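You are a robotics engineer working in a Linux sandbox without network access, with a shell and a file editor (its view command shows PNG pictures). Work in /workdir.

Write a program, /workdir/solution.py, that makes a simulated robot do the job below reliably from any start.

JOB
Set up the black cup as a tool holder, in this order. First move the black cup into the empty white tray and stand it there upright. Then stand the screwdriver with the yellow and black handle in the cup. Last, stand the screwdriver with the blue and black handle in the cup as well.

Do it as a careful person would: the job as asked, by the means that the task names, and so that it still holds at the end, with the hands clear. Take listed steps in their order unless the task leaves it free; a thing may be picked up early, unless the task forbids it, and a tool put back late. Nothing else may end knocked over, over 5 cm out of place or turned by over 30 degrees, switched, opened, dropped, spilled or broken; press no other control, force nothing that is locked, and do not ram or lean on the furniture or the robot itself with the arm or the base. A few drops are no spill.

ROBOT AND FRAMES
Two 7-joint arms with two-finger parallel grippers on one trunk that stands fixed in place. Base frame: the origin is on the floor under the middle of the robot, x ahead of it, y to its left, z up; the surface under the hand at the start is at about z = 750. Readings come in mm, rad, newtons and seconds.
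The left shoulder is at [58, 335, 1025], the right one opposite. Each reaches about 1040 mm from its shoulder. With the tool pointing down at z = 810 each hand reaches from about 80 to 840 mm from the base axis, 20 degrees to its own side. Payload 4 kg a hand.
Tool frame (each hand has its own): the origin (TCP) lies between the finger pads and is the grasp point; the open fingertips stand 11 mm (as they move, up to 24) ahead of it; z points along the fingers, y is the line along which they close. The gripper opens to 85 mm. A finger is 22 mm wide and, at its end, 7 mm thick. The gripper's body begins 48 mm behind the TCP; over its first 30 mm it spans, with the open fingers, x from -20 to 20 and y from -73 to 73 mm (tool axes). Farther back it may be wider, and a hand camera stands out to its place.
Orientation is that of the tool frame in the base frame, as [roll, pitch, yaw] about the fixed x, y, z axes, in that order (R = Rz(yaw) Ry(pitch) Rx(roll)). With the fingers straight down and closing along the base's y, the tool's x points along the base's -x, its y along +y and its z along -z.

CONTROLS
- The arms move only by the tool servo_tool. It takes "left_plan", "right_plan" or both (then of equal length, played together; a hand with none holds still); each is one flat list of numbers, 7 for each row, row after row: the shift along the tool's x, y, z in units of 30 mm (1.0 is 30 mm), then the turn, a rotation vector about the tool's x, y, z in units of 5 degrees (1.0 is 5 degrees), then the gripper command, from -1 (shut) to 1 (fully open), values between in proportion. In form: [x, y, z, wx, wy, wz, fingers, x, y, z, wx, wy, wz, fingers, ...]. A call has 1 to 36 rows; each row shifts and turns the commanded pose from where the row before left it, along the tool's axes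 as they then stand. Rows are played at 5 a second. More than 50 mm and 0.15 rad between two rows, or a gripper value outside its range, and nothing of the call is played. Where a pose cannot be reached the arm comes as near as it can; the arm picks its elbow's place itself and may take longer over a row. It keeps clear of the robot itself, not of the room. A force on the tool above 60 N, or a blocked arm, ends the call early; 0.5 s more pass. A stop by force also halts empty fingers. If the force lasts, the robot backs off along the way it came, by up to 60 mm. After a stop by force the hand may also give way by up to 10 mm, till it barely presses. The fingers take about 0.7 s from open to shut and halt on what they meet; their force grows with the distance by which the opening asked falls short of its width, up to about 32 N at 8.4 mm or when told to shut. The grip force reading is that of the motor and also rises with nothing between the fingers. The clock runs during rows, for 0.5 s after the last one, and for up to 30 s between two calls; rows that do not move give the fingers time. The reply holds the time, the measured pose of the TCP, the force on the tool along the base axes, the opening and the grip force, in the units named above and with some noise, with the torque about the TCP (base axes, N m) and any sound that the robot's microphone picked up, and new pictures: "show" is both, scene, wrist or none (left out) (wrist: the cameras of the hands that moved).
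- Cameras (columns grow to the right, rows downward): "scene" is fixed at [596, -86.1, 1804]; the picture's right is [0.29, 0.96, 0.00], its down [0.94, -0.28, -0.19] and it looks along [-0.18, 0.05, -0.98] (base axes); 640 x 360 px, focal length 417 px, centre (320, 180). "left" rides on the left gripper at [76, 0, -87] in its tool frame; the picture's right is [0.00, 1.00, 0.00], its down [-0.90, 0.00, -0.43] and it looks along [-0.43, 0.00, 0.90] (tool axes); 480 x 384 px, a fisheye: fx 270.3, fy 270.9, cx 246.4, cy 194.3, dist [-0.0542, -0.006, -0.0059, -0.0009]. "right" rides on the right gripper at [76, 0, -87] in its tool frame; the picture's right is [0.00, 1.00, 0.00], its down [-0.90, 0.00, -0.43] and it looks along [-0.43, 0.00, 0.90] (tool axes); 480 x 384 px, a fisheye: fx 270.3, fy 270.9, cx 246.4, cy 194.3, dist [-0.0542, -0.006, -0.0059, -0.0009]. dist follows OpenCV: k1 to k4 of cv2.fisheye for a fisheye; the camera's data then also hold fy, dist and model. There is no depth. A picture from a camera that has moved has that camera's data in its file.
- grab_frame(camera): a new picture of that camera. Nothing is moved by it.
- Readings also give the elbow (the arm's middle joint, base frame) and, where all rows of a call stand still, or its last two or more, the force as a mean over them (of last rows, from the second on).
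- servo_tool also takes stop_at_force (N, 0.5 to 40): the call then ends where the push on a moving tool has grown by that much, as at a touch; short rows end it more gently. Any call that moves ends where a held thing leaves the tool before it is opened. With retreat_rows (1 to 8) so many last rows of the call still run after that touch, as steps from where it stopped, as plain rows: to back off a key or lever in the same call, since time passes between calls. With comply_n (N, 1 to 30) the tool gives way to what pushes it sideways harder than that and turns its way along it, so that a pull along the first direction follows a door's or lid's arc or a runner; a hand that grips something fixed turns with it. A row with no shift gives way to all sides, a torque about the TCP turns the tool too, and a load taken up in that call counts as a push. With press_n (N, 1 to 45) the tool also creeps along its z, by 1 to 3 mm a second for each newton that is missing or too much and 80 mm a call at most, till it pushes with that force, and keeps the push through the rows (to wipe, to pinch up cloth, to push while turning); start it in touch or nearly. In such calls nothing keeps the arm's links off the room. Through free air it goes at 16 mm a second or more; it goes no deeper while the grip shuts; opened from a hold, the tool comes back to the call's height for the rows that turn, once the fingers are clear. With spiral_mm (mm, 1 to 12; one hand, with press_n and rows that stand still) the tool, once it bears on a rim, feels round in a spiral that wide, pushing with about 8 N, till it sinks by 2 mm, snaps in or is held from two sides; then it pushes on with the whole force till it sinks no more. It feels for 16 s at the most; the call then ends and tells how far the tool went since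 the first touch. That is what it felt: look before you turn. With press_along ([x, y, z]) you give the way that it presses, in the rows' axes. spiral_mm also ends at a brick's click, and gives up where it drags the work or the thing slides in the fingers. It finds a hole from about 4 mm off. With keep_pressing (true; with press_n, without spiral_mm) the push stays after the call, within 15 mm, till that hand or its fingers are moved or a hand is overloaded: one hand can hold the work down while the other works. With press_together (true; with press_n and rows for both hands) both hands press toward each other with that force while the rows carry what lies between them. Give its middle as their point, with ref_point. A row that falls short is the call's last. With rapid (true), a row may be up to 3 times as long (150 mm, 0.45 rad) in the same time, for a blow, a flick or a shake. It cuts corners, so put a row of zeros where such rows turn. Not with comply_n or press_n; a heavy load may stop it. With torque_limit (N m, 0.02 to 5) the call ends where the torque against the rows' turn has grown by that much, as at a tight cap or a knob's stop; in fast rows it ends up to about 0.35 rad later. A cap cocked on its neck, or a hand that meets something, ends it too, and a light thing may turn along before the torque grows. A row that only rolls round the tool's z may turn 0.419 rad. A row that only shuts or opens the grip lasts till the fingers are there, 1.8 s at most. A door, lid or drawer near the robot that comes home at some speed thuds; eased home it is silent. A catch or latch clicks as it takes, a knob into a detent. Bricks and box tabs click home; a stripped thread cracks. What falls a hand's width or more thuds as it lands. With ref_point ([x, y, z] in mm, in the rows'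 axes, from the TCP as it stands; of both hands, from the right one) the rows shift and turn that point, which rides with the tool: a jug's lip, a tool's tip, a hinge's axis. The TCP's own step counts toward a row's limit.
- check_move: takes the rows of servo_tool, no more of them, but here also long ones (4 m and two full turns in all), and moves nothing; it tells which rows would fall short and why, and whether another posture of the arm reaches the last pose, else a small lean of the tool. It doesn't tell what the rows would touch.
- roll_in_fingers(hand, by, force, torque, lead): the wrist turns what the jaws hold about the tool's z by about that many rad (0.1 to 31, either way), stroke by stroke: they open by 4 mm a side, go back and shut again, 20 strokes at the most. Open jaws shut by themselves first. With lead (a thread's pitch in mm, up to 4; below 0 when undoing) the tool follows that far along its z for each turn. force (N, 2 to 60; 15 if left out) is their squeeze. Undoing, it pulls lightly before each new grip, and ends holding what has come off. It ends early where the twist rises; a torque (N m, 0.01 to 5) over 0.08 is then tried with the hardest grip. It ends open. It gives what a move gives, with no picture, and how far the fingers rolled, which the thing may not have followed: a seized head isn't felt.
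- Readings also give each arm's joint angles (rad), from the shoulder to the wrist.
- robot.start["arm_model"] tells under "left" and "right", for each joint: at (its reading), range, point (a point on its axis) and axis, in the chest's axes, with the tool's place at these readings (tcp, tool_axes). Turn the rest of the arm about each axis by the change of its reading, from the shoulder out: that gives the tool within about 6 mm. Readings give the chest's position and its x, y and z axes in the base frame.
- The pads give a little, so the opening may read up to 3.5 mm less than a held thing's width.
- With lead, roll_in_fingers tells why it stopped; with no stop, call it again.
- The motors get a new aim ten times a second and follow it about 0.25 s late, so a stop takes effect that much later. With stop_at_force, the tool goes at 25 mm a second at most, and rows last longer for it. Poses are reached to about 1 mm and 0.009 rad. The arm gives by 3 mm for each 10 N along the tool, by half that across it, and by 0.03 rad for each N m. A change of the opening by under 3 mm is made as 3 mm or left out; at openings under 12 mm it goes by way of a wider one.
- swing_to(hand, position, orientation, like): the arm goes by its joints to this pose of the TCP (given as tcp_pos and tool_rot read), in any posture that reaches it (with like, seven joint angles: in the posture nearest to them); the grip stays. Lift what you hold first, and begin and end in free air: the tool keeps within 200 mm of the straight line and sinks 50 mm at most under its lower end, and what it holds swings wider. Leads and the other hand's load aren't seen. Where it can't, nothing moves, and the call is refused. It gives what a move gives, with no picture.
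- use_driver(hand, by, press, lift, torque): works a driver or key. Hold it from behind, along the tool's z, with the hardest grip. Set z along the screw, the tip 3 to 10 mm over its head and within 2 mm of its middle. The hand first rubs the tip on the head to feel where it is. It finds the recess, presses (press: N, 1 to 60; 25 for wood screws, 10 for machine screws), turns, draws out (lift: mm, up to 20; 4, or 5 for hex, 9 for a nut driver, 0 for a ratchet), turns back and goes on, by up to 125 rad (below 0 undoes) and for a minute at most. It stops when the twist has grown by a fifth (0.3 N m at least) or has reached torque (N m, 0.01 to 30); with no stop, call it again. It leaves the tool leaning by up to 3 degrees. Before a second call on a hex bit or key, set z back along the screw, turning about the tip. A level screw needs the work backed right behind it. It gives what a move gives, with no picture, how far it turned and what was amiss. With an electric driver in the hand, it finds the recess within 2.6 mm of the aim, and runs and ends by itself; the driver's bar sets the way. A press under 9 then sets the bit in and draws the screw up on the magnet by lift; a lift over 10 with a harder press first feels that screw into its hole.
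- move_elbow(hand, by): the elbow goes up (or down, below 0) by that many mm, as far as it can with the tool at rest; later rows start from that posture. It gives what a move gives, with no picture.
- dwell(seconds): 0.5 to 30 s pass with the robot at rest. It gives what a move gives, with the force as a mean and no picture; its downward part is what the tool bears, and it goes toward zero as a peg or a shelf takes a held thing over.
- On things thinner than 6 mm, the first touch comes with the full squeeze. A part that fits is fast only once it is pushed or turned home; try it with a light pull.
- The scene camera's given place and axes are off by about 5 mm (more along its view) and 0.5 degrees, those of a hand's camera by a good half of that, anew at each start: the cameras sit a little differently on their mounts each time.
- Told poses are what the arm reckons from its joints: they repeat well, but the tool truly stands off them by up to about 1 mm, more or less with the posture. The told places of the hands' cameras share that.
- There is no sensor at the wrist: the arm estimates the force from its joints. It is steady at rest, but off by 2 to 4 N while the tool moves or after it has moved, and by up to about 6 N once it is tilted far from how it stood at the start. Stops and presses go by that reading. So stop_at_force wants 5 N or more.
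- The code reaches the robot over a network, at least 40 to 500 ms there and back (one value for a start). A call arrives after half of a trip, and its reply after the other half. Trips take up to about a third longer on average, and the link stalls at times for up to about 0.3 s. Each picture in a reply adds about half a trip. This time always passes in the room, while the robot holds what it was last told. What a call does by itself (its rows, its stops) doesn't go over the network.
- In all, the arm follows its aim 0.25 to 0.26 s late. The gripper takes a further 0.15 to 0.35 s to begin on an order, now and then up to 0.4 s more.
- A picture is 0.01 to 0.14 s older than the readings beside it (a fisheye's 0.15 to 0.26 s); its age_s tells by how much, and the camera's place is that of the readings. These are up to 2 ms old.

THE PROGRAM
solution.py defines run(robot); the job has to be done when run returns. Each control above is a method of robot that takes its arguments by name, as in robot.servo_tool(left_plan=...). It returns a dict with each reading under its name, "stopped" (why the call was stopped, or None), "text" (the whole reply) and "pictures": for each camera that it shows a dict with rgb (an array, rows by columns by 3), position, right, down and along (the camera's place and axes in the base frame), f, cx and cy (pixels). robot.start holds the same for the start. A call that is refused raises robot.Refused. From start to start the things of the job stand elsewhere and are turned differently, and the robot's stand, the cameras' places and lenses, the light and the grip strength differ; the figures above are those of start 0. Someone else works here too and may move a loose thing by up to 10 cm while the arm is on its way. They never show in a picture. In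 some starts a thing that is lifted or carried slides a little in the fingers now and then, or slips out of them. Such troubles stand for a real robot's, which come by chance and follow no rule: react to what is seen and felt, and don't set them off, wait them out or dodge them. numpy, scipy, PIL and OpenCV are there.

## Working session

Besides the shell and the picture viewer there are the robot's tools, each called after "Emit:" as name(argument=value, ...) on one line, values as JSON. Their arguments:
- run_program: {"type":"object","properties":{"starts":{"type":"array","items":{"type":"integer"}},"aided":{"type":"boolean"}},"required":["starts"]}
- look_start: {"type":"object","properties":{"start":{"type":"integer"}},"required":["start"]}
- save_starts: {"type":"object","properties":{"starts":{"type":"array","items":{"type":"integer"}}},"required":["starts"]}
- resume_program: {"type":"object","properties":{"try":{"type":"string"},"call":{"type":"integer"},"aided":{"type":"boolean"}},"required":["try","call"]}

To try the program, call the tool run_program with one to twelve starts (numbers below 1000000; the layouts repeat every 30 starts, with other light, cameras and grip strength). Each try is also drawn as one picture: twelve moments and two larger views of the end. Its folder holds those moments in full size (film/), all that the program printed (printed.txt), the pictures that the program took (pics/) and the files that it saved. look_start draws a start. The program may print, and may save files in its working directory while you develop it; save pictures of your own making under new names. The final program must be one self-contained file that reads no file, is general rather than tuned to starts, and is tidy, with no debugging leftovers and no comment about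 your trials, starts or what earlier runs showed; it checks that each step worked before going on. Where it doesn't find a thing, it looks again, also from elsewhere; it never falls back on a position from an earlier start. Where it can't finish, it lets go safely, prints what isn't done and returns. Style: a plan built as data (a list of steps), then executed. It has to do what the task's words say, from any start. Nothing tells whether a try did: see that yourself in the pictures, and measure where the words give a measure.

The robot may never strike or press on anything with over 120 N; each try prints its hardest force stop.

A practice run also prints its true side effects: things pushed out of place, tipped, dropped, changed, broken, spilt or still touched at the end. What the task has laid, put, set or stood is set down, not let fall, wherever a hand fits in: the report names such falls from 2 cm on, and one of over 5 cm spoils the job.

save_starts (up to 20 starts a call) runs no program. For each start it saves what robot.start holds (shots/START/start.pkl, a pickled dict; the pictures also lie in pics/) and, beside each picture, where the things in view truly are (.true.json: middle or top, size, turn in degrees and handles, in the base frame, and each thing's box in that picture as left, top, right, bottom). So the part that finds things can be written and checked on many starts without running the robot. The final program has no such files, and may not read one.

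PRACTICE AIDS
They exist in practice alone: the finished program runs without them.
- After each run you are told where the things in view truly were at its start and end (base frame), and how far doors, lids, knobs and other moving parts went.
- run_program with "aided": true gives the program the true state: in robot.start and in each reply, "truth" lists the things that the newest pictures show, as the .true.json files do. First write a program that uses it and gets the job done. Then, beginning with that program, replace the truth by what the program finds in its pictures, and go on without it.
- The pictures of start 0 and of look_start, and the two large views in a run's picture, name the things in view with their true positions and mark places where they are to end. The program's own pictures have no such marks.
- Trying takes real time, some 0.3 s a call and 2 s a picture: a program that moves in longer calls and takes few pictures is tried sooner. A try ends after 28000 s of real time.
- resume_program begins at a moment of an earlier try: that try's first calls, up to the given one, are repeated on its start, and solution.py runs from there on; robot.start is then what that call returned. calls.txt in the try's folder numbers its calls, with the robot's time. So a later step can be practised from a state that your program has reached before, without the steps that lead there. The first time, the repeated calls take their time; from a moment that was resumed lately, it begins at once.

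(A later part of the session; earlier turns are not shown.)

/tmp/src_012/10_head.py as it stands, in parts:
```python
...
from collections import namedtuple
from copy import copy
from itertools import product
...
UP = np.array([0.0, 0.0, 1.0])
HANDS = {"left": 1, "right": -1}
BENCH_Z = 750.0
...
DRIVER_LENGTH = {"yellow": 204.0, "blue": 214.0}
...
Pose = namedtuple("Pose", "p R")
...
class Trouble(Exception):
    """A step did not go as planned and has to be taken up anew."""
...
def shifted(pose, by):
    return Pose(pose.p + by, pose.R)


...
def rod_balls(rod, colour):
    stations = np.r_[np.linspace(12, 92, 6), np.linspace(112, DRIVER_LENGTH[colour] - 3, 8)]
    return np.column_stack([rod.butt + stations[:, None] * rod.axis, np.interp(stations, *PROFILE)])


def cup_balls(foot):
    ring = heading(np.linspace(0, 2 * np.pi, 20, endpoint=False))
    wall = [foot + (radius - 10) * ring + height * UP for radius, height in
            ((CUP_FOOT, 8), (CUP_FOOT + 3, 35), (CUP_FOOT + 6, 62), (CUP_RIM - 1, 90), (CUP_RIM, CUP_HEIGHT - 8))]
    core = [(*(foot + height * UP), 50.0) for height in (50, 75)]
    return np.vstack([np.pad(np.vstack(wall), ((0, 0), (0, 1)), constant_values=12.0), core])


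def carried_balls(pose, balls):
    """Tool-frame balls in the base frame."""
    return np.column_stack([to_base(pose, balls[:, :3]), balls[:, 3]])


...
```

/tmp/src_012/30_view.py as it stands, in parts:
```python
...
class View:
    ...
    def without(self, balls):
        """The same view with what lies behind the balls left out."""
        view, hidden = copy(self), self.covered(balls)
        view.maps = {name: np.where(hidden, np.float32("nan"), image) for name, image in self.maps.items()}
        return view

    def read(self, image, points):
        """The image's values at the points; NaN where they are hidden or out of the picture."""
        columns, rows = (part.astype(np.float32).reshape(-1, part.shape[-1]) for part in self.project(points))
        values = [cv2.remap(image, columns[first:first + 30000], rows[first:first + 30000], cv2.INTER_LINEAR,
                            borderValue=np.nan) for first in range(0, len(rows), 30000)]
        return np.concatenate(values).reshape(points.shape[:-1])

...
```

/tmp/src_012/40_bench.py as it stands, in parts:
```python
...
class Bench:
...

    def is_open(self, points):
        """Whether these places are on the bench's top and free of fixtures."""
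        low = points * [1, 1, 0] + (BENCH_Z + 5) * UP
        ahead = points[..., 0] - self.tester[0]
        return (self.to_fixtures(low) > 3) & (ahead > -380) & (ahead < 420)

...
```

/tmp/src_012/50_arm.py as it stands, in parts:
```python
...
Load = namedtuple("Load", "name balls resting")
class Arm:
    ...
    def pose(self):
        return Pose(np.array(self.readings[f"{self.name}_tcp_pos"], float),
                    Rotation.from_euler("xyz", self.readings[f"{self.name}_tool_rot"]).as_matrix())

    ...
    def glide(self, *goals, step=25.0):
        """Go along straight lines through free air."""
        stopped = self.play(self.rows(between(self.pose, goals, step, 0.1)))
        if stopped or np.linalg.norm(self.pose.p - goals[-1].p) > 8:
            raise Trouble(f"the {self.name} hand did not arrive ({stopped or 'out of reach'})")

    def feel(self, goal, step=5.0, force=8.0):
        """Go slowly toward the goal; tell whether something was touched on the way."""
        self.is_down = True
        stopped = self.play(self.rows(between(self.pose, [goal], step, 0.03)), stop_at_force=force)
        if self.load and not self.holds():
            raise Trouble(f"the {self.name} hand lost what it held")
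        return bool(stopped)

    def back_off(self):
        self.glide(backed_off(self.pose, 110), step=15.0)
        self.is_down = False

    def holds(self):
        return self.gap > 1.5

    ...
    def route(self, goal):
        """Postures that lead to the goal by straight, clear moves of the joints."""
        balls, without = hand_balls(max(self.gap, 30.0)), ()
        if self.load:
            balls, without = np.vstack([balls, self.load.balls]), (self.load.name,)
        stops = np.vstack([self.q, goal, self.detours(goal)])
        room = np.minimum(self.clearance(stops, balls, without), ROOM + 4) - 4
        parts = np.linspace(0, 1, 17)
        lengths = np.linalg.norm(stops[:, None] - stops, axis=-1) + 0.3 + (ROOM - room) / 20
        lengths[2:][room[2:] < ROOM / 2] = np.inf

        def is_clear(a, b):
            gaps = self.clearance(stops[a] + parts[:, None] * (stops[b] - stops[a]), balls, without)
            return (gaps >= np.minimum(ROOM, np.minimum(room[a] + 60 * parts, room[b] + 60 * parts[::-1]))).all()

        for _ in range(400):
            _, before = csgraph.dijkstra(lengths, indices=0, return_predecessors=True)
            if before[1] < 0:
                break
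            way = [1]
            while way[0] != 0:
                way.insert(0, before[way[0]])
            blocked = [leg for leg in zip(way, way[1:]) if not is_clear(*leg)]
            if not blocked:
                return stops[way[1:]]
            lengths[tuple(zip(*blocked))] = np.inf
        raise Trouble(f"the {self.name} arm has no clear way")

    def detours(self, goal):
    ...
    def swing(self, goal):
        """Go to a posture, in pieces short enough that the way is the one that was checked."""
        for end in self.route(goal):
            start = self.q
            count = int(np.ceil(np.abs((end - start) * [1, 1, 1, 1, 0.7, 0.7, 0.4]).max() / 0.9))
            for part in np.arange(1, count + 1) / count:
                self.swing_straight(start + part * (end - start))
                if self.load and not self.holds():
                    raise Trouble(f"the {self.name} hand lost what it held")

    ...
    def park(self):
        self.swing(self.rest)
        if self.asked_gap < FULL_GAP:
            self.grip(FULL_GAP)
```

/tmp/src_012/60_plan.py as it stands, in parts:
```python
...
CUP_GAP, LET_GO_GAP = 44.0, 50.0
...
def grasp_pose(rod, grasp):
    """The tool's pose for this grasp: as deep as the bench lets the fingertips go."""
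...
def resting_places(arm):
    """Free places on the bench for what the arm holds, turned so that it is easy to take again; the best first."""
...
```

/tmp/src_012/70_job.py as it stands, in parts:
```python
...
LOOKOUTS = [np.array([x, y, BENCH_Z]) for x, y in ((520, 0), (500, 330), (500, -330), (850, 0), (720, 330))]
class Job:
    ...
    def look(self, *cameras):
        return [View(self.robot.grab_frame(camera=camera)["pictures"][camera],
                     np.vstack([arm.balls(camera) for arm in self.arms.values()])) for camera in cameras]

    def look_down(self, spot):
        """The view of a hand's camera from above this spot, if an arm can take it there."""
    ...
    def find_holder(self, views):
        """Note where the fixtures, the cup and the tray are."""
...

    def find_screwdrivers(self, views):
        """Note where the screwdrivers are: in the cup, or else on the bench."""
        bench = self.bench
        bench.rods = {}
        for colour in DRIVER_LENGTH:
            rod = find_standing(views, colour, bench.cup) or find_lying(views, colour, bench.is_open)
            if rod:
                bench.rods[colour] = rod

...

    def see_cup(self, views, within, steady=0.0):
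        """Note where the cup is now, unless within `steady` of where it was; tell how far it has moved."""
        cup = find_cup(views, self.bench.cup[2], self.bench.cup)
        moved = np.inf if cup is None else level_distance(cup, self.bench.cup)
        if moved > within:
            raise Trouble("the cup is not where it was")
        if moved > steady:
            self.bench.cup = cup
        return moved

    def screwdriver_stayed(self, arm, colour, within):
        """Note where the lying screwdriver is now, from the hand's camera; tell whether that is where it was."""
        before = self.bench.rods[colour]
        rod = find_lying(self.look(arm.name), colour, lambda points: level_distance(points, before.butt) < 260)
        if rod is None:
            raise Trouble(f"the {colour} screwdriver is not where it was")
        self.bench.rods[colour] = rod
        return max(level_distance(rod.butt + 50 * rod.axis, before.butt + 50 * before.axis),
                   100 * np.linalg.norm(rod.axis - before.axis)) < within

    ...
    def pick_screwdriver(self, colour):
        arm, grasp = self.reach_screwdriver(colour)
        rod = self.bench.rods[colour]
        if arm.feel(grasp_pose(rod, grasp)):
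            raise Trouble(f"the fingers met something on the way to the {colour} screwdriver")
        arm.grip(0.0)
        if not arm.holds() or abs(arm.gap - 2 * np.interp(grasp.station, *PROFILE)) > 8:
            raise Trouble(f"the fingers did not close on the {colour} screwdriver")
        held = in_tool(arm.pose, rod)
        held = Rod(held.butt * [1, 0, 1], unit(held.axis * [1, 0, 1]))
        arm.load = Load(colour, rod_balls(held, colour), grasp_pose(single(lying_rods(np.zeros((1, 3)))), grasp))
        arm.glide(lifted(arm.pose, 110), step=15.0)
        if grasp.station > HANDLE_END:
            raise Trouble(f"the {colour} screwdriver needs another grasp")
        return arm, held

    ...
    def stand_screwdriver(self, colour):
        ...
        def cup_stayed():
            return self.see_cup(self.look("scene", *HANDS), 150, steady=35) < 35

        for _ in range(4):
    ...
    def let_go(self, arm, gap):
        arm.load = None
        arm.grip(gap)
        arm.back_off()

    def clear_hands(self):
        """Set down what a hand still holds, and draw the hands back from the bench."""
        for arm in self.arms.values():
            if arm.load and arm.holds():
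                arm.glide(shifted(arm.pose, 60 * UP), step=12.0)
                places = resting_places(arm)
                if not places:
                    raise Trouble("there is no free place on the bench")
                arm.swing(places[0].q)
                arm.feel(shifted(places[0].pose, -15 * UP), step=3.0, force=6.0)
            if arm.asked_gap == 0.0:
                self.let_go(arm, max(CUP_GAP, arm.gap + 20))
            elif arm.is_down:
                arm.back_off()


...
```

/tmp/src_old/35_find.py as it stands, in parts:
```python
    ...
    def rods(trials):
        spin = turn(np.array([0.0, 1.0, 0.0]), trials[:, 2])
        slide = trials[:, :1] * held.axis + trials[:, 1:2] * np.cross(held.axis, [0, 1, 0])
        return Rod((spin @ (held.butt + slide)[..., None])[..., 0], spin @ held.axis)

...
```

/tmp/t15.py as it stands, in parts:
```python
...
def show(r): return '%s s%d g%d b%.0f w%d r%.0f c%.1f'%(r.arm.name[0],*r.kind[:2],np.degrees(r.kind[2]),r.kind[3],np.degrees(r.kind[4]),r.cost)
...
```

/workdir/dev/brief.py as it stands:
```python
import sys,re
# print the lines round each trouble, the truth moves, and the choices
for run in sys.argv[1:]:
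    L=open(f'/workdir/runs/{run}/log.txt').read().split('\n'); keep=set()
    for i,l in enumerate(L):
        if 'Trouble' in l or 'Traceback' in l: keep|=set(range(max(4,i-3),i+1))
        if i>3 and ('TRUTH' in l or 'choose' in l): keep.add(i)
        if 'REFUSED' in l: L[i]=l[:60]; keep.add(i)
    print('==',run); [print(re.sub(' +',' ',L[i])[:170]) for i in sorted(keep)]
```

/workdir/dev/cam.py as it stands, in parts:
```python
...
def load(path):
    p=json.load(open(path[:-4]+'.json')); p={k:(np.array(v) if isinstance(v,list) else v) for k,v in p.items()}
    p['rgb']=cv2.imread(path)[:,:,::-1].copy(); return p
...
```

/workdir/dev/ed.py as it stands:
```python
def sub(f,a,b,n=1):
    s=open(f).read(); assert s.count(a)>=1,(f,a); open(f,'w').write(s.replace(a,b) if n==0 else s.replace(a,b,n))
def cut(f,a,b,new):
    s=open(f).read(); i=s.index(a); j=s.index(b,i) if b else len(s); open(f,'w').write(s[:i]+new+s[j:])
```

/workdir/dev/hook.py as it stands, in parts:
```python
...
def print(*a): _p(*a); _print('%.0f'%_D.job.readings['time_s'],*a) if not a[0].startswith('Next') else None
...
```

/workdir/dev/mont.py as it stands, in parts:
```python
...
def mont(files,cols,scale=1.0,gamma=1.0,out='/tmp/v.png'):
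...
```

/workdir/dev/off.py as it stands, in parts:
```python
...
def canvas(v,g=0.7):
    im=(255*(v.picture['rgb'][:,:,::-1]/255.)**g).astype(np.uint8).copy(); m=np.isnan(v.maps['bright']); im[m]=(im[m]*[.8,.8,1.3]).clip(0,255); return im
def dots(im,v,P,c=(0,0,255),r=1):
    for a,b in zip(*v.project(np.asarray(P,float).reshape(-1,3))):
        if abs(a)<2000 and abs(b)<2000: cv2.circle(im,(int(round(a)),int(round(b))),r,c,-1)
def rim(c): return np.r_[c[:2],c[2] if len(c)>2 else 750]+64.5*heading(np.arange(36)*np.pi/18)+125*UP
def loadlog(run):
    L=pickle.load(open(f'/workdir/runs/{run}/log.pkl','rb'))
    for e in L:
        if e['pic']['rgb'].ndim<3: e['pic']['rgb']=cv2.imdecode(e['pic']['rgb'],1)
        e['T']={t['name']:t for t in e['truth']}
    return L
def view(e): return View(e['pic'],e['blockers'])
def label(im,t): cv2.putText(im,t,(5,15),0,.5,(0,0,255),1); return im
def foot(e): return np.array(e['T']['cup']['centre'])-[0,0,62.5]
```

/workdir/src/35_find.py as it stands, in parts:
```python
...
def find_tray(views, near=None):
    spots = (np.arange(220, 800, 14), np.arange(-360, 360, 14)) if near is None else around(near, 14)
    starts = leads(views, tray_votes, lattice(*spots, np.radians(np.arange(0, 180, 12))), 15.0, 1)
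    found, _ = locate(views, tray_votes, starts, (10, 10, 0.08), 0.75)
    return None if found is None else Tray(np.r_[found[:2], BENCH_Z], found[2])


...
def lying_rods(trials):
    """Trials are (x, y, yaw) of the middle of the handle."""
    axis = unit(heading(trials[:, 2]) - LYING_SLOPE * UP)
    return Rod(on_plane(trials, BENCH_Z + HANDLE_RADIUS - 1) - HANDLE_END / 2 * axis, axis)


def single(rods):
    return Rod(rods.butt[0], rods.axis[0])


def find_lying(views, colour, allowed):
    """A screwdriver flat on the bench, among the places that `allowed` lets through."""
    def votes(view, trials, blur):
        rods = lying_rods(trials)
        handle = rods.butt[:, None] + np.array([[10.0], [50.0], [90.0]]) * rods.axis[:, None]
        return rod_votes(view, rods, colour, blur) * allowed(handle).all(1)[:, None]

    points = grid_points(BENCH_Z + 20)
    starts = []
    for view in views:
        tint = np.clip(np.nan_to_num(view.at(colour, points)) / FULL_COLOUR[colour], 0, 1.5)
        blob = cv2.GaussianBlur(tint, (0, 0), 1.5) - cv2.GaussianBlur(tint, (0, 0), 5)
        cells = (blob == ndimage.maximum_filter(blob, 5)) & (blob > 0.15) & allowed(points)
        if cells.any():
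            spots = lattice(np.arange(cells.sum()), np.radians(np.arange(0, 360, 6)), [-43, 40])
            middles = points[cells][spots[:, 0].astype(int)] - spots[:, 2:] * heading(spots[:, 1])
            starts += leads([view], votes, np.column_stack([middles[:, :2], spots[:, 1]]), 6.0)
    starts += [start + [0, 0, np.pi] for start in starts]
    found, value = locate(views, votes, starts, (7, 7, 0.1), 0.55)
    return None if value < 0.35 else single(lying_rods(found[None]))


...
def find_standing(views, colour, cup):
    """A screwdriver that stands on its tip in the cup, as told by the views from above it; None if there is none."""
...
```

```bash
cd /workdir; cat > /tmp/e.py <<'E'
exec(open('/workdir/dev/ed.py').read())
f='/workdir/src/35_find.py'
sub(f,'''def find_lying(views, colour, allowed):
    """A screwdriver flat on the bench, among the places that `allowed` lets through."""''','''def find_lying(views, colour, allowed, sure):
    """A screwdriver flat on the bench, among the places that `allowed` lets through; None if it is less than `sure`."""''')
sub(f,"return None if value < 0.35 else","return None if value < sure else")
f='/workdir/src/70_job.py'
cut(f,'    def find_screwdrivers(','    def see_cup(','''    def find_screwdrivers(self, views, sure):
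        """Note where the screwdrivers are: in the cup, or else on the bench."""
        bench = self.bench
        standing = {colour: find_standing(views, colour, bench.cup) for colour in DRIVER_LENGTH}
        bench.rods = {colour: rod for colour, rod in standing.items() if rod}
        views = [view.without(np.vstack([cup_balls(bench.cup), bench.rod_balls()])) for view in views]
        for colour in DRIVER_LENGTH:
            rod = standing[colour] or find_lying(views, colour, bench.is_open, sure)
            if rod:
                bench.rods[colour] = rod

    def survey(self):
        """Find all things: with the arms drawn back, from above the tray, and from elsewhere if some don't show."""
        bench = self.bench
        for arm in self.arms.values():
            arm.park()
        views = self.look("scene", *HANDS)
        self.find_holder(views)
        spots = ([] if bench.tray is None else [bench.tray.centre]) + LOOKOUTS
        for spot, sure in zip(spots, np.linspace(0.58, 0.35, len(spots))):
            views += self.look_down(spot)
            self.find_holder(views)
            if bench.cup is not None and bench.tray is not None:
                self.find_screwdrivers(views, sure)
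                if len(bench.rods) == len(DRIVER_LENGTH):
                    return

''')
sub(f,"before.butt) < 260)","before.butt) < 260, 0.4)")
sub(f,'''            return self.see_cup(self.look("scene", *HANDS), 150, steady=35) < 35
''','''            balls = np.vstack([bench.rod_balls(), carried_balls(arm.pose, arm.load.balls)])
            return self.see_cup([view.without(balls) for view in self.look("scene", arm.other.name)], 150, steady=25) < 25
''')
sub(f,'''        arm.load = Load(colour, rod_balls(held, colour), grasp_pose(single(lying_rods(np.zeros((1, 3)))), grasp))
''','''        arm.load = Load(colour, rod_balls(held, colour), grasp_pose(single(lying_rods(np.zeros((1, 3)))), grasp))
        del self.bench.rods[colour]
''')
cut(f,'    def clear_hands(','Step = ','''    def lay_down(self, arm):
        """Lower what the hand holds on to a free place of the bench or, with no way to one, on to what is below."""
        with suppress(Trouble):
            arm.glide(shifted(arm.pose, 60 * UP), step=12.0)
        goal = Pose(arm.pose.p * [1, 1, 0] + BENCH_Z * UP, arm.pose.R)
        for place in resting_places(arm)[:8]:
            if arm.route(place.q) is not None:
                arm.swing(place.q)
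                goal = place.pose
                break
        arm.feel(shifted(goal, -15 * UP), step=3.0, force=6.0)

    def clear_hands(self):
        """Set down what a hand still holds, and draw the hands back from the bench."""
        for arm in self.arms.values():
            if arm.load and arm.holds():
                self.lay_down(arm)
            if arm.asked_gap == 0.0:
                self.let_go(arm, max(CUP_GAP, arm.gap + 20))
            elif arm.is_down:
                arm.back_off()


''')
f='/workdir/src/50_arm.py'
sub(f,'"""Postures that lead to the goal by straight, clear moves of the joints."""','"""Postures that lead to the goal by straight, clear moves of the joints; None if there is no such way."""')
sub(f,'''        raise Trouble(f"the {self.name} arm has no clear way")
''','''        return None
''')
sub(f,'''        for end in self.route(goal):
''','''        way = self.route(goal)
        if way is None:
            raise Trouble(f"the {self.name} arm has no clear way")
        for end in way:
''')
sub('/workdir/src/10_head.py','from copy import copy','from contextlib import suppress\nfrom copy import copy')
f='/workdir/src/40_bench.py'
sub(f,'''    def is_open(''','''    def rod_balls(self):
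        return np.vstack([np.zeros((0, 4))] + [rod_balls(rod, colour) for colour, rod in self.rods.items()])

    def is_open(''')
E
python3 /tmp/e.py; dev/build.sh; rm -rf runs/00[3-8]_*; df -h /workdir | tail -1
```

```text
1389 solution.py
/dev/vda        252G  2.4G   79G   3% /
```

Emit:
run_program(starts=[22,23,24,25,26,27,28,30,31,32,33,34], aided=true)

```text
start 22: the program ran to its end; ended at 400 s after 154 calls; force stops 0; side effects: none; picture: runs/013_start22/film.png
truly, at the start (base frame, mm): cup middle [886.0, -234.0, 813.0], turned 58.0 degrees; parts tray middle [433.0, -81.0, 765.0], turned 89.0 degrees; cross screwdriver middle [425.0, 305.0, 765.0], turned 111.0 degrees; flat screwdriver middle [502.0, -437.0, 765.0], turned 15.0 degrees; tester hood middle [673.0, -315.0, 837.0], turned to -0.0 degrees (shut 0.0, open 92.0)
truly, at the end (base frame, mm): cup middle [430.0, -81.0, 817.0], turned 86.0 degrees; parts tray middle [433.0, -81.0, 765.0], turned 89.0 degrees; cross screwdriver middle [457.0, -111.0, 858.0], turned 137.0 degrees; flat screwdriver middle [402.0, -51.0, 863.0], turned -47.0 degrees
truly, parts that move: tester hood turns from 0 (shut) to 92 (open) degrees: -0 at the start, -0 to -0 on the way, -0 at the end; inspect button slides from 0 (shut) to 3 (open) mm: -0 at the start, -0 to -0 on the way, -0 at the end; read code button slides from 0 (shut) to 3 (open) mm: -0 at the start, -0 to -0 on the way, -0 at the end; test button slides from 0 (shut) to 3 (open) mm: -0 at the start, -0 to -0 on the way, -0 at the end; tool drawer slides from 0 (shut) to 380 (open) mm: 0 at the start, 0 to 0 on the way, 0 at the end; calibrate button slides from 0 (shut) to 3 (open) mm: -0 at the start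, -0 to -0 on the way, -0 at the end; blue bar lamp switch turns from -35 (shut) to 35 (open) degrees: 35 at the start, 35 to 35 on the way, 35 at the end
67 Trouble: the cup is not where it was.
200 Trouble: the right hand did not arrive (stopped in row 7 (right hand): the held thing left the tool; the commanded pose is now the measured one).
205 Trouble: the right hand lost what it held.
400 The job is done.

start 23: the program ran to its end; ended at 429 s after 164 calls; force stops 0; side effects: none; picture: runs/013_start23/film.png
truly, at the start (base frame, mm): cup middle [711.0, 35.0, 813.0], turned -154.0 degrees; parts tray middle [406.0, 0.0, 765.0], turned -90.0 degrees; cross screwdriver middle [417.0, 335.0, 765.0], turned -54.0 degrees; flat screwdriver middle [435.0, -463.0, 765.0], turned -104.0 degrees; tester hood middle [673.0, -265.0, 837.0], turned to -0.0 degrees (shut 0.0, open 92.0)
truly, at the end (base frame, mm): cup middle [406.0, 2.0, 817.0], turned -171.0 degrees; parts tray middle [406.0, 0.0, 765.0], turned -90.0 degrees; cross screwdriver middle [404.0, -9.0, 842.0], turned 54.0 degrees; flat screwdriver middle [417.0, -11.0, 847.0], turned 125.0 degrees
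truly, parts that move: tester hood turns from 0 (shut) to 92 (open) degrees: -0 at the start, -0 to -0 on the way, -0 at the end; inspect button slides from 0 (shut) to 3 (open) mm: -0 at the start, -0 to -0 on the way, -0 at the end; read code button slides from 0 (shut) to 3 (open) mm: -0 at the start, -0 to -0 on the way, -0 at the end; calibrate button slides from 0 (shut) to 3 (open) mm: -0 at the start, -0 to -0 on the way, -0 at the end; blue bar lamp switch turns from -35 (shut) to 35 (open) degrees: 35 at the start, 35 to 35 on the way, 35 at the end; tool drawer slides from 0 (shut) to 380 (open) mm: 0 at the start, 0 to 0 on the way, 0 at the end; ring light dial turns from -100 (shut) to 100 (open) degrees: 100 at the start, 100 to 100 on the way, 100 at the end; stock cupboard door turns from 0 (shut) to 110 (open) degrees: 0 at the start, 0 to 0 on the way, 0 at the end
301 Trouble: the blue screwdriver has moved.
346 Trouble: the blue screwdriver has moved.
396 Trouble: the blue screwdriver has moved.
428 The job is done.

start 24: the program ran to its end; ended at 283 s after 116 calls; force stops 0; side effects: none; picture: runs/013_start24/film.png
truly, at the start (base frame, mm): cup middle [984.0, 84.0, 813.0], turned -134.0 degrees; parts tray middle [559.0, 156.0, 765.0], turned -59.0 degrees; cross screwdriver middle [494.0, 353.0, 765.0], turned -7.0 degrees; flat screwdriver middle [581.0, -265.0, 765.0], turned -156.0 degrees; tester hood middle [773.0, -215.0, 837.0], turned to -0.0 degrees (shut 0.0, open 92.0)
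truly, at the end (base frame, mm): cup middle [563.0, 161.0, 817.0], turned -164.0 degrees; parts tray middle [559.0, 156.0, 765.0], turned -59.0 degrees; cross screwdriver middle [553.0, 200.0, 859.0], turned -70.0 degrees; flat screwdriver middle [606.0, 151.0, 863.0], turned 172.0 degrees
truly, parts that move: tester hood turns from 0 (shut) to 92 (open) degrees: -0 at the start, -0 to -0 on the way, -0 at the end; inspect button slides from 0 (shut) to 3 (open) mm: -0 at the start, -0 to -0 on the way, -0 at the end; read code button slides from 0 (shut) to 3 (open) mm: -0 at the start, -0 to -0 on the way, -0 at the end; tool drawer slides from 0 (shut) to 380 (open) mm: 0 at the start, 0 to 0 on the way, 0 at the end; calibrate button slides from 0 (shut) to 3 (open) mm: -0 at the start, -0 to -0 on the way, -0 at the end; blue bar lamp switch turns from -35 (shut) to 35 (open) degrees: 35 at the start, 35 to 35 on the way, 35 at the end; stock cupboard door turns from 0 (shut) to 110 (open) degrees: 0 at the start, 0 to 0 on the way, 0 at the end; test button slides from 0 (shut) to 3 (open) mm: -0 at the start, -0 to -0 on the way, -0 at the end
282 The job is done.

start 25: the program ran to its end; ended at 374 s after 139 calls; force stops 0; side effects: none; picture: runs/013_start25/film.png
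truly, at the start (base frame, mm): cup middle [830.0, -9.0, 813.0], turned 85.0 degrees; parts tray middle [527.0, -64.0, 765.0], turned 78.0 degrees; cross screwdriver middle [598.0, 359.0, 765.0], turned -88.0 degrees; flat screwdriver middle [565.0, -401.0, 765.0], turned 172.0 degrees; power board middle [735.0, 132.0, 781.0], turned -90.0 degrees; power board middle [735.0, 205.0, 781.0], turned -92.0 degrees
truly, at the end (base frame, mm): cup middle [527.0, -63.0, 817.0], turned 97.0 degrees; parts tray middle [527.0, -64.0, 765.0], turned 78.0 degrees; cross screwdriver middle [565.0, -49.0, 859.0], turned -166.0 degrees; flat screwdriver middle [519.0, -22.0, 864.0], turned -77.0 degrees
truly, parts that move: inspect button slides from 0 (shut) to 3 (open) mm: -0 at the start, -0 to -0 on the way, -0 at the end; tester hood turns from 0 (shut) to 92 (open) degrees: -0 at the start, -0 to -0 on the way, -0 at the end; test button slides from 0 (shut) to 3 (open) mm: -0 at the start, -0 to -0 on the way, -0 at the end; tool drawer slides from 0 (shut) to 380 (open) mm: 0 at the start, 0 to 0 on the way, 0 at the end; read code button slides from 0 (shut) to 3 (open) mm: -0 at the start, -0 to -0 on the way, -0 at the end; calibrate button slides from 0 (shut) to 3 (open) mm: -0 at the start, -0 to -0 on the way, -0 at the end; blue bar lamp switch turns from -35 (shut) to 35 (open) degrees: 35 at the start, 35 to 35 on the way, 35 at the end; ring light dial turns from -100 (shut) to 100 (open) degrees: 100 at the start, 100 to 100 on the way, 100 at the end
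250 Trouble: the right arm was stopped (stopped (right hand): the held thing left the tool; the commanded pose is now the measured one).
374 The job is done.

start 26: the program ran to its end; ended at 308 s after 129 calls; force stops 0; side effects: none; picture: runs/013_start26/film.png
truly, at the start (base frame, mm): cup middle [840.0, -42.0, 813.0], turned 113.0 degrees; parts tray middle [486.0, -176.0, 765.0], turned -3.0 degrees; cross screwdriver middle [503.0, 94.0, 765.0], turned 166.0 degrees; flat screwdriver middle [484.0, -461.0, 765.0], turned -124.0 degrees; tester hood middle [723.0, -215.0, 837.0], turned to -0.0 degrees (shut 0.0, open 92.0); test button middle [705.0, -360.0, 794.0], slid to -0.0 (shut 0.0, open 3.0)
truly, at the end (base frame, mm): cup middle [487.0, -175.0, 817.0], turned 134.0 degrees; parts tray middle [486.0, -176.0, 765.0], turned -3.0 degrees; cross screwdriver middle [494.0, -182.0, 842.0], turned 139.0 degrees; flat screwdriver middle [494.0, -128.0, 863.0], turned -71.0 degrees
truly, parts that move: tester hood turns from 0 (shut) to 92 (open) degrees: -0 at the start, -0 to -0 on the way, -0 at the end; test button slides from 0 (shut) to 3 (open) mm: -0 at the start, -0 to -0 on the way, -0 at the end; inspect button slides from 0 (shut) to 3 (open) mm: -0 at the start, -0 to -0 on the way, -0 at the end; back belt switch turns from -50 (shut) to 50 (open) degrees: 0 at the start, 0 to 0 on the way, 0 at the end; belt speed dial turns from -90 (shut) to 90 (open) degrees: 0 at the start, 0 to 0 on the way, 0 at the end; tool drawer slides from 0 (shut) to 380 (open) mm: 0 at the start, 0 to 0 on the way, 0 at the end; read code button slides from 0 (shut) to 3 (open) mm: -0 at the start, -0 to -0 on the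 way, -0 at the end; calibrate button slides from 0 (shut) to 3 (open) mm: -0 at the start, -0 to -0 on the way, -0 at the end
215 Trouble: the blue screwdriver is not where it was.
308 The job is done.

start 27: the program ran to its end; ended at 323 s after 110 calls; force stops 0; side effects: none; picture: runs/013_start27/film.png
truly, at the start (base frame, mm): cup middle [824.0, -15.0, 813.0], turned -176.0 degrees; parts tray middle [552.0, -47.0, 765.0], turned -5.0 degrees; cross screwdriver middle [457.0, 229.0, 765.0], turned 121.0 degrees; flat screwdriver middle [532.0, -410.0, 765.0], turned -100.0 degrees; power board middle [729.0, 132.0, 781.0], turned -90.0 degrees; power board middle [729.0, 205.0, 781.0], turned -92.0 degrees; plug-in relay middle [747.0, 194.0, 771.0], turned -92.0 degrees; board tray middle [729.0, 205.0, 761.0], turned -90.0 degrees; power board middle [729.0, 278.0, 781.0], turned -89.0 degrees; plug-in relay middle [747.0, 268.0, 771.0], turned -89.0 degrees
truly, at the end (base frame, mm): cup middle [553.0, -46.0, 817.0], turned -160.0 degrees; parts tray middle [552.0, -47.0, 765.0], turned -5.0 degrees; cross screwdriver middle [589.0, -63.0, 858.0], turned 131.0 degrees; flat screwdriver middle [523.0, -17.0, 864.0], turned -58.0 degrees
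truly, parts that move: inspect button slides from 0 (shut) to 3 (open) mm: -0 at the start, -0 to -0 on the way, -0 at the end; read code button slides from 0 (shut) to 3 (open) mm: -0 at the start, -0 to -0 on the way, -0 at the end; tester hood turns from 0 (shut) to 92 (open) degrees: -0 at the start, -0 to -0 on the way, -0 at the end; test button slides from 0 (shut) to 3 (open) mm: -0 at the start, -0 to -0 on the way, -0 at the end; tool drawer slides from 0 (shut) to 380 (open) mm: 0 at the start, 0 to 0 on the way, 0 at the end; calibrate button slides from 0 (shut) to 3 (open) mm: -0 at the start, -0 to -0 on the way, -0 at the end
323 The job is done.

start 28: the program ran to its end; ended at 447 s after 160 calls; force stops 0; side effects: none; picture: runs/013_start28/film.png
truly, at the start (base frame, mm): cup middle [766.0, -86.0, 813.0], turned -29.0 degrees; parts tray middle [509.0, 79.0, 765.0], turned 175.0 degrees; cross screwdriver middle [537.0, 400.0, 765.0], turned -113.0 degrees; flat screwdriver middle [455.0, -268.0, 765.0], turned 106.0 degrees
truly, at the end (base frame, mm): cup middle [507.0, 80.0, 817.0], turned -28.0 degrees; parts tray middle [509.0, 79.0, 765.0], turned 175.0 degrees; cross screwdriver middle [534.0, 110.0, 859.0], turned -139.0 degrees; flat screwdriver middle [525.0, 45.0, 863.0], turned 123.0 degrees
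truly, parts that move: tester hood turns from 0 (shut) to 92 (open) degrees: -0 at the start, -0 to -0 on the way, -0 at the end; test button slides from 0 (shut) to 3 (open) mm: -0 at the start, -0 to -0 on the way, -0 at the end; tool drawer slides from 0 (shut) to 380 (open) mm: 0 at the start, 0 to 0 on the way, 0 at the end; inspect button slides from 0 (shut) to 3 (open) mm: -0 at the start, -0 to -0 on the way, -0 at the end; read code button slides from 0 (shut) to 3 (open) mm: -0 at the start, -0 to -0 on the way, -0 at the end; calibrate button slides from 0 (shut) to 3 (open) mm: -0 at the start, -0 to -0 on the way, -0 at the end; blue bar lamp switch turns from -35 (shut) to 35 (open) degrees: 35 at the start, 35 to 35 on the way, 35 at the end; ring light dial turns from -100 (shut) to 100 (open) degrees: 100 at the start, 100 to 100 on the way, 100 at the end
154 Trouble: the left hand did not arrive (stopped in row 5 (left hand): the held thing left the tool; the commanded pose is now the measured one).
223 Trouble: the left hand did not arrive (stopped in row 8 (left hand): the held thing left the tool; the commanded pose is now the measured one).
447 The job is done.

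start 30: the program ran to its end; ended at 277 s after 114 calls; force stops 0; side effects: none; picture: runs/013_start30/film.png
truly, at the start (base frame, mm): cup middle [669.0, -11.0, 813.0], turned -175.0 degrees; parts tray middle [435.0, 6.0, 765.0], turned 73.0 degrees; cross screwdriver middle [506.0, 297.0, 765.0], turned -37.0 degrees; flat screwdriver middle [491.0, -217.0, 765.0], turned 7.0 degrees; tester hood middle [673.0, -265.0, 837.0], turned to -0.0 degrees (shut 0.0, open 92.0)
truly, at the end (base frame, mm): cup middle [432.0, 9.0, 817.0], turned -165.0 degrees; parts tray middle [435.0, 6.0, 765.0], turned 73.0 degrees; cross screwdriver middle [422.0, -31.0, 859.0], turned 71.0 degrees; flat screwdriver middle [465.0, 34.0, 863.0], turned -150.0 degrees
truly, parts that move: tester hood turns from 0 (shut) to 92 (open) degrees: -0 at the start, -0 to -0 on the way, -0 at the end; test button slides from 0 (shut) to 3 (open) mm: -0 at the start, -0 to -0 on the way, -0 at the end; tool drawer slides from 0 (shut) to 380 (open) mm: 0 at the start, 0 to 0 on the way, 0 at the end; inspect button slides from 0 (shut) to 3 (open) mm: -0 at the start, -0 to -0 on the way, -0 at the end; read code button slides from 0 (shut) to 3 (open) mm: -0 at the start, -0 to -0 on the way, -0 at the end; calibrate button slides from 0 (shut) to 3 (open) mm: -0 at the start, -0 to -0 on the way, -0 at the end; blue bar lamp switch turns from -35 (shut) to 35 (open) degrees: 35 at the start, 35 to 35 on the way, 35 at the end; ring light dial turns from -100 (shut) to 100 (open) degrees: 100 at the start, 100 to 100 on the way, 100 at the end
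277 The job is done.

start 31: the program ran to its end; ended at 385 s after 137 calls; force stops 0; side effects: none; picture: runs/013_start31/film.png
truly, at the start (base frame, mm): cup middle [991.0, -98.0, 813.0], turned 165.0 degrees; parts tray middle [489.0, 140.0, 765.0], turned -10.0 degrees; cross screwdriver middle [622.0, 240.0, 765.0], turned -90.0 degrees; flat screwdriver middle [482.0, -211.0, 765.0], turned 60.0 degrees; tester hood middle [723.0, -265.0, 837.0], turned to -0.0 degrees (shut 0.0, open 92.0)
truly, at the end (base frame, mm): cup middle [498.0, 150.0, 817.0], turned -151.0 degrees; parts tray middle [489.0, 140.0, 765.0], turned -10.0 degrees; cross screwdriver middle [527.0, 178.0, 858.0], turned -135.0 degrees; flat screwdriver middle [461.0, 171.0, 864.0], turned -33.0 degrees
truly, parts that move: tester hood turns from 0 (shut) to 92 (open) degrees: -0 at the start, -0 to -0 on the way, -0 at the end; test button slides from 0 (shut) to 3 (open) mm: -0 at the start, -0 to -0 on the way, -0 at the end; back belt switch turns from -50 (shut) to 50 (open) degrees: 0 at the start, 0 to 0 on the way, 0 at the end; sliding clamp rail slides from 0 (shut) to 14 (open) mm: -0 at the start, -0 to -0 on the way, -0 at the end; inspect button slides from 0 (shut) to 3 (open) mm: -0 at the start, -0 to -0 on the way, -0 at the end; tool drawer slides from 0 (shut) to 380 (open) mm: 0 at the start, 0 to 0 on the way, 0 at the end; read code button slides from 0 (shut) to 3 (open) mm: -0 at the start, -0 to -0 on the way, -0 at the end; calibrate button slides from 0 (shut) to 3 (open) mm: -0 at the start, -0 to -0 on the way, -0 at the end
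165 Trouble: the left hand did not arrive (stopped in row 4 (left hand): the held thing left the tool; the commanded pose is now the measured one).
385 The job is done.

start 32: the program ran to its end; ended at 329 s after 129 calls; force stops 0; side effects: none; picture: runs/013_start32/film.png
truly, at the start (base frame, mm): cup middle [769.0, -21.0, 813.0], turned -39.0 degrees; parts tray middle [411.0, 0.0, 765.0], turned -90.0 degrees; cross screwdriver middle [429.0, 316.0, 765.0], turned 122.0 degrees; flat screwdriver middle [439.0, -196.0, 765.0], turned -40.0 degrees; tester hood middle [673.0, -265.0, 837.0], turned to -0.0 degrees (shut 0.0, open 92.0)
truly, at the end (base frame, mm): cup middle [413.0, 1.0, 817.0], turned -51.0 degrees; parts tray middle [411.0, 0.0, 765.0], turned -90.0 degrees; cross screwdriver middle [449.0, -18.0, 859.0], turned 145.0 degrees; flat screwdriver middle [378.0, -20.0, 864.0], turned 34.0 degrees
truly, parts that move: tester hood turns from 0 (shut) to 92 (open) degrees: -0 at the start, -0 to -0 on the way, -0 at the end; inspect button slides from 0 (shut) to 3 (open) mm: -0 at the start, -0 to -0 on the way, -0 at the end; test button slides from 0 (shut) to 3 (open) mm: -0 at the start, -0 to -0 on the way, -0 at the end; read code button slides from 0 (shut) to 3 (open) mm: -0 at the start, -0 to -0 on the way, -0 at the end; calibrate button slides from 0 (shut) to 3 (open) mm: -0 at the start, -0 to -0 on the way, -0 at the end; blue bar lamp switch turns from -35 (shut) to 35 (open) degrees: 35 at the start, 35 to 35 on the way, 35 at the end; ring light dial turns from -100 (shut) to 100 (open) degrees: 100 at the start, 100 to 100 on the way, 100 at the end; tool drawer slides from 0 (shut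) to 380 (open) mm: 0 at the start, 0 to 0 on the way, 0 at the end
68 Trouble: the cup is not where it was.
329 The job is done.

start 33: the program ran to its end; ended at 401 s after 161 calls; force stops 0; side effects: none; picture: runs/013_start33/film.png
truly, at the start (base frame, mm): cup middle [941.0, -18.0, 813.0], turned 159.0 degrees; parts tray middle [523.0, -28.0, 765.0], turned -77.0 degrees; cross screwdriver middle [510.0, 310.0, 765.0], turned 124.0 degrees; flat screwdriver middle [581.0, -336.0, 765.0], turned 0.0 degrees
truly, at the end (base frame, mm): cup middle [527.0, -33.0, 817.0], turned -169.0 degrees; parts tray middle [523.0, -28.0, 765.0], turned -77.0 degrees; cross screwdriver middle [522.0, -75.0, 859.0], turned 80.0 degrees; flat screwdriver middle [569.0, -35.0, 864.0], turned 174.0 degrees
truly, parts that move: tester hood turns from 0 (shut) to 92 (open) degrees: -0 at the start, -0 to -0 on the way, -0 at the end; test button slides from 0 (shut) to 3 (open) mm: -0 at the start, -0 to -0 on the way, -0 at the end; sliding clamp rail slides from 0 (shut) to 14 (open) mm: -0 at the start, -0 to -0 on the way, -0 at the end; tool drawer slides from 0 (shut) to 380 (open) mm: 0 at the start, 0 to 0 on the way, 0 at the end; inspect button slides from 0 (shut) to 3 (open) mm: -0 at the start, -0 to -0 on the way, -0 at the end; read code button slides from 0 (shut) to 3 (open) mm: -0 at the start, -0 to -0 on the way, -0 at the end; calibrate button slides from 0 (shut) to 3 (open) mm: -0 at the start, -0 to -0 on the way, -0 at the end; blue bar lamp switch turns from -35 (shut) to 35 (open) degrees: 35 at the start, 35 to 35 on the way, 35 at the end
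69 Trouble: the cup is not where it was.
266 Trouble: the left arm has no clear way.
401 The job is done.

start 34: the program ran to its end; ended at 350 s after 129 calls; force stops 0; side effects: none; picture: runs/013_start34/film.png
truly, at the start (base frame, mm): cup middle [896.0, -132.0, 813.0], turned 39.0 degrees; parts tray middle [482.0, -144.0, 765.0], turned -148.0 degrees; cross screwdriver middle [434.0, 352.0, 765.0], turned -99.0 degrees; flat screwdriver middle [471.0, -368.0, 765.0], turned 24.0 degrees
truly, at the end (base frame, mm): cup middle [483.0, -143.0, 817.0], turned 64.0 degrees; parts tray middle [482.0, -144.0, 765.0], turned -148.0 degrees; cross screwdriver middle [525.0, -147.0, 859.0], turned 178.0 degrees; flat screwdriver middle [446.0, -124.0, 864.0], turned -36.0 degrees
truly, parts that move: inspect button slides from 0 (shut) to 3 (open) mm: -0 at the start, -0 to -0 on the way, -0 at the end; tester hood turns from 0 (shut) to 92 (open) degrees: -0 at the start, -0 to -0 on the way, -0 at the end; test button slides from 0 (shut) to 3 (open) mm: -0 at the start, -0 to -0 on the way, -0 at the end; back belt switch turns from -50 (shut) to 50 (open) degrees: 0 at the start, 0 to 0 on the way, 0 at the end; belt speed dial turns from -90 (shut) to 90 (open) degrees: 0 at the start, 0 to 0 on the way, 0 at the end; tool drawer slides from 0 (shut) to 380 (open) mm: 0 at the start, 0 to 0 on the way, 0 at the end; read code button slides from 0 (shut) to 3 (open) mm: -0 at the start, -0 to -0 on the way, -0 at the end; calibrate button slides from 0 (shut) to 3 (open) mm: -0 at the start, -0 to -0 on the way, -0 at the end
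146 Trouble: the yellow screwdriver has moved.
350 The job is done.
```

```bash
cd /workdir; python3 dev/brief.py 013_start23 013_start22 013_start33 013_start26 | cut -c1-150
```

```text
== 013_start23
 46.6 choose_cup_grasp left [135. 0.] c0.3 [pic 3, 14.9s]
 72.2 TRUTH cup [705.0, 39.0, 813.0] yaw -155.0 tilt 0
 87.6 TRUTH cup [406.0, 4.0, 817.0] yaw -171.0 tilt 0
 118.2 choose_grasp left s42 g56 b45 w1 r0 c2.0 [pic 15, 12.5s]
 160.2 REFUSED swing_to it found no way there; nothing moved
 164.2 REFUSED swing_to it found no way there; nothing moved
 186.0 TRUTH cross screwdriver [388.0, -31.0, 858.0] yaw 53.0 tilt 72
 214.0 choose_grasp right s42 g56 b38 w1 r0 c1.2 [pic 27, 12.3s]
 260.6 TRUTH cross screwdriver [404.0, -9.0, 842.0] yaw 54.0 tilt 50
 260.6 TRUTH flat screwdriver [417.0, -11.0, 847.0] yaw 125.0 tilt 80
 289.5 Next: stand the blue and black screwdriver in the cup.
 289.5 choose_grasp left s42 g56 b30 w1 r24 c8.4 [pic 39, 3.1s]
 301.1 find_lying blue [ 557.1 -294.1 766.8] v0.47 err [ 102.6 -231.2 -165.9] 93° [pic 40, 0.8s]
 301.1 Trouble: the blue screwdriver has moved.
 326.8 Next: stand the blue and black screwdriver in the cup.
 326.8 choose_grasp right s58 g44 b45 w1 r-24 c8.3 [pic 44, 5.0s]
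 346.3 find_lying blue [619.8 -25.5 766.8] v0.43 err [ 165.3 37.4 -165.9] 120° [pic 45, 0.3s]
 346.3 Trouble: the blue screwdriver has moved.
 378.5 Next: stand the blue and black screwdriver in the cup.
 378.5 choose_grasp right s58 g44 b45 w1 r-24 c10.0 [pic 49, 0.9s]
 396.1 find_lying blue [635.3 -31.3 766.8] v0.47 err [ 180.8 31.5 -165.9] 116° [pic 50, 0.5s]
 396.1 Trouble: the blue screwdriver has moved.
== 013_start22
 44.1 choose_cup_grasp right [255. 25.] c0.7 [pic 3, 16.3s]
 63.7 TRUTH cup [918.0, -182.0, 813.0] yaw 57.0 tilt 0
 67.3 TRUTH cup [924.0, -172.0, 813.0] yaw 56.0 tilt 0
 67.3 find_cup [ 914.4 -188.1 750. ] err [ -9.6 -16.1] v0.75 [pic 4, 0.4s]
 67.3 Trouble: the cup is not where it was.
 67.3 TRUTH cup [932.0, -160.0, 813.0] yaw 56.0 tilt 0
 91.2 choose_cup_grasp right [270. 35.] c1.2 [pic 8, 13.9s]
 134.0 TRUTH cup [430.0, -81.0, 817.0] yaw 86.0 tilt 0
 164.8 choose_grasp right s42 g56 b45 w1 r0 c1.1 [pic 20, 4.8s]
 193.2 find_lying yellow [461.4 210.1 766.8] v0.77 err [-0.1 0.3 1.8] 2° [pic 22, 0.9s]
 193.2 #68 servo_tool right [451.3 238.1 777.9] gap 56.3 F [-0.8, -1.2, -2.5] 
 198.3 #70 servo_tool right [451.2 237.7 869.1] gap 22.1 F [-2.4, 0.7, -1.8] stopped in row 7 (right hand): the held thing left the tool; the comma 
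 200.1 Trouble: the right hand did not arrive (stopped in row 7 (right hand): the held thing left the tool; the commanded pose is now the measured one
 204.8 Trouble: the right hand lost what it held.
 239.1 choose_grasp right s42 g56 b38 w1 r0 c1.1 [pic 26, 5.3s]
 291.4 TRUTH cross screwdriver [457.0, -111.0, 858.0] yaw 137.0 tilt 73
 323.1 choose_grasp right s42 g56 b30 w1 r0 c2.2 [pic 38, 8.3s]
 374.9 TRUTH flat screwdriver [402.0, -51.0, 863.0] yaw -47.0 tilt 75
== 013_start33
 45.3 choose_cup_grasp right [270. 42.] c1.8 [pic 3, 8.7s]
 65.1 TRUTH cup [966.0, -61.0, 813.0] yaw 160.0 tilt 0
 67.7 TRUTH cup [971.0, -69.0, 813.0] yaw 160.0 tilt 0
 67.7 find_cup [935.9 -17.2 750. ] err [-35.1 51.8] v0.80 [pic 4, 0.2s]
 69.1 find_cup [969.4 -67.7 750. ] err [-1.6 1.3] v0.81 [pic 5, 0.4s]
 69.1 Trouble: the cup is not where it was.
 94.6 choose_cup_grasp right [270. 48.] c2.1 [pic 9, 15.9s]
 136.6 TRUTH cup [527.0, -32.0, 817.0] yaw -168.0 tilt 0
 168.2 choose_grasp left s42 g56 b30 w1 r0 c1.6 [pic 21, 11.0s]
 213.2 TRUTH cross screwdriver [522.0, -75.0, 859.0] yaw 80.0 tilt 75
 239.7 choose_grasp left s42 g56 b45 w1 r0 c1.4 [pic 33, 5.4s]
 259.9 find_lying blue [ 475.6 -335.5 766.8] v0.79 err [1.6 0.5 1.8] 2° [pic 35, 0.8s]
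 259.9 #104 servo_tool left [ 505.7 -336.3 776.9] gap 56.5 F [0.1, 1.1, 2.0] 
 266.4 find_slide assumed (-29 -0 -12 45°) slide -1 true (-31 1 -11 43°) [pic 36, 0.2s]
 266.4 Trouble: the left arm has no clear way.
 315.7 choose_grasp right s42 g56 b20 w1 r0 c2.1 [pic 40, 10.3s]
 366.5 TRUTH flat screwdriver [569.0, -35.0, 864.0] yaw 174.0 tilt 76
== 013_start26
 42.9 choose_cup_grasp right [270. 25.] c0.8 [pic 3, 17.9s]
 70.1 TRUTH cup [834.0, -45.0, 813.0] yaw 119.0 tilt 0
 86.3 TRUTH cup [487.0, -177.0, 817.0] yaw 134.0 tilt 0
 115.2 choose_grasp left s42 g56 b15 w-1 r0 c1.7 [pic 15, 12.6s]
 166.6 TRUTH cross screwdriver [494.0, -184.0, 842.0] yaw 139.0 tilt 52
 196.4 choose_grasp right s42 g56 b45 w1 r0 c1.3 [pic 27, 6.8s]
 213.8 find_lying blue [ 544.1 -368.4 766.8] v0.79 err [0.3 3.9 1.8] 2° [pic 28, 0.7s]
 213.8 TRUTH flat screwdriver [551.0, -447.0, 765.0] yaw -123.0 tilt 5
 215.2 find_lying blue None [pic 29, 0.1s]
 215.2 Trouble: the blue screwdriver is not where it was.
 215.2 TRUTH flat screwdriver [587.0, -454.0, 761.0] yaw -128.0 tilt 115
 237.4 choose_grasp right s58 g56 b20 w1 r0 c4.2 [pic 33, 23.3s]
 282.9 TRUTH flat screwdriver [494.0, -128.0, 863.0] yaw -71.0 tilt 91
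```

```bash
cd /workdir; cat > /tmp/a1.py <<'E'
exec(open('/workdir/dev/off.py').read())
L=loadlog('013_start23')
ims=[]
for i,e in enumerate(L):
    if e['tag']=='look_down' and i>30:
        v=view(e); im=canvas(v); dots(im,v,rim(foot(e))); ims.append(label(im,f"{i} {e['cam']}"))
print(L[-1]['T']['flat screwdriver'],L[-1]['T']['cross screwdriver'])
mont(ims[:8],4,1.0)
E
python3 /tmp/a1.py; grep -n "find_standing\|find_cup" runs/013_start23/log.txt | tail -22 | sed 's/  */ /g'
```

```text
{'name': 'flat screwdriver', 'centre': [417.0, -11.0, 847.0], 'size': [214.0, 34.0, 31.0], 'yaw': 125.0, 'tilt': 80, 'foot_top_z': [749.0, 945.0], 'handles': [[438.0, -40.0, 895.0]]} {'name': 'cross screwdriver', 'centre': [404.0, -9.0, 842.0], 'size': [204.0, 34.0, 31.0], 'yaw': 54.0, 'tilt': 50, 'foot_top_z': [754.0, 931.0], 'handles': [[382.0, -39.0, 885.0]]}
47: 196.6 find_cup [409.2 -3.1 750. ] err [ 3.2 -7.1] v0.78 [pic 26, 4.9s]
49: 214.0 find_cup [404.6 13.6 750. ] err [-1.4 9.6] v0.82 [pic 27, 8.8s]
51: 214.0 find_standing yellow [370.2 -48.6 954.7] v0.72 err [ 1.2 7.6 -0.4] 4° [pic 27, 0.8s]
52: 214.0 find_standing blue None [pic 27, 0.3s]
61: 248.5 find_cup [408.7 -6.3 754. ] err [ 2.7 -10.3] v0.74 [pic 33, 0.2s]
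63: 255.5 find_cup [410.9 -5.1 754. ] err [ 4.9 -9.1] v0.70 [pic 35, 0.2s]
68: 272.5 find_cup [407.5 -5.2 750. ] err [ 1.5 -7.2] v0.76 [pic 38, 1.2s]
70: 289.5 find_cup [408.5 -6.4 750. ] err [ 2.5 -8.4] v0.71 [pic 39, 1.9s]
72: 289.5 find_standing yellow [361.7 -63.8 917.9] v0.79 err [-3.8 -1.7 -2.3] 2° [pic 39, 0.3s]
73: 289.5 find_standing blue [453.3 -69.1 917.1] v0.83 err [ -1.2 -6.3 -15.7] 7° [pic 39, 0.3s]
78: 309.7 find_cup [408.9 -7. 750. ] err [ 2.9 -9. ] v0.74 [pic 43, 3.2s]
80: 326.8 find_cup [408.4 -6.7 750. ] err [ 2.4 -8.7] v0.70 [pic 44, 3.8s]
82: 326.8 find_standing yellow [362.8 -58.2 912.8] v0.73 err [-2.7 3.8 -7.3] 0° [pic 44, 0.9s]
83: 326.8 find_standing blue [457.5 -61.2 911.6] v0.83 err [ 3. 1.6 -21.2] 8° [pic 44, 0.7s]
88: 361.5 find_cup [407.1 -6.5 750. ] err [ 1.1 -8.5] v0.75 [pic 48, 1.5s]
90: 378.5 find_cup [407.1 -6.5 750. ] err [ 1.1 -8.5] v0.71 [pic 49, 2.2s]
92: 378.5 find_standing yellow [362.8 -59. 912.7] v0.72 err [-2.6 3.1 -7.5] 1° [pic 49, 0.3s]
93: 378.5 find_standing blue [457.4 -60.3 913.2] v0.83 err [ 2.9 2.5 -19.6] 8° [pic 49, 0.3s]
98: 411.0 find_cup [408.7 -6.4 750. ] err [ 2.7 -8.4] v0.75 [pic 53, 1.6s]
100: 428.5 find_cup [407.5 -4.5 750. ] err [ 1.5 -6.5] v0.72 [pic 54, 1.3s]
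102: 428.5 find_standing yellow [363.2 -63.1 920.5] v0.79 err [-2.3 -1.1 0.4] 3° [pic 54, 0.2s]
103: 428.5 find_standing blue [453.5 -67.8 920.9] v0.83 err [ -1. -5. -11.9] 6° [pic 54, 0.5s]
```

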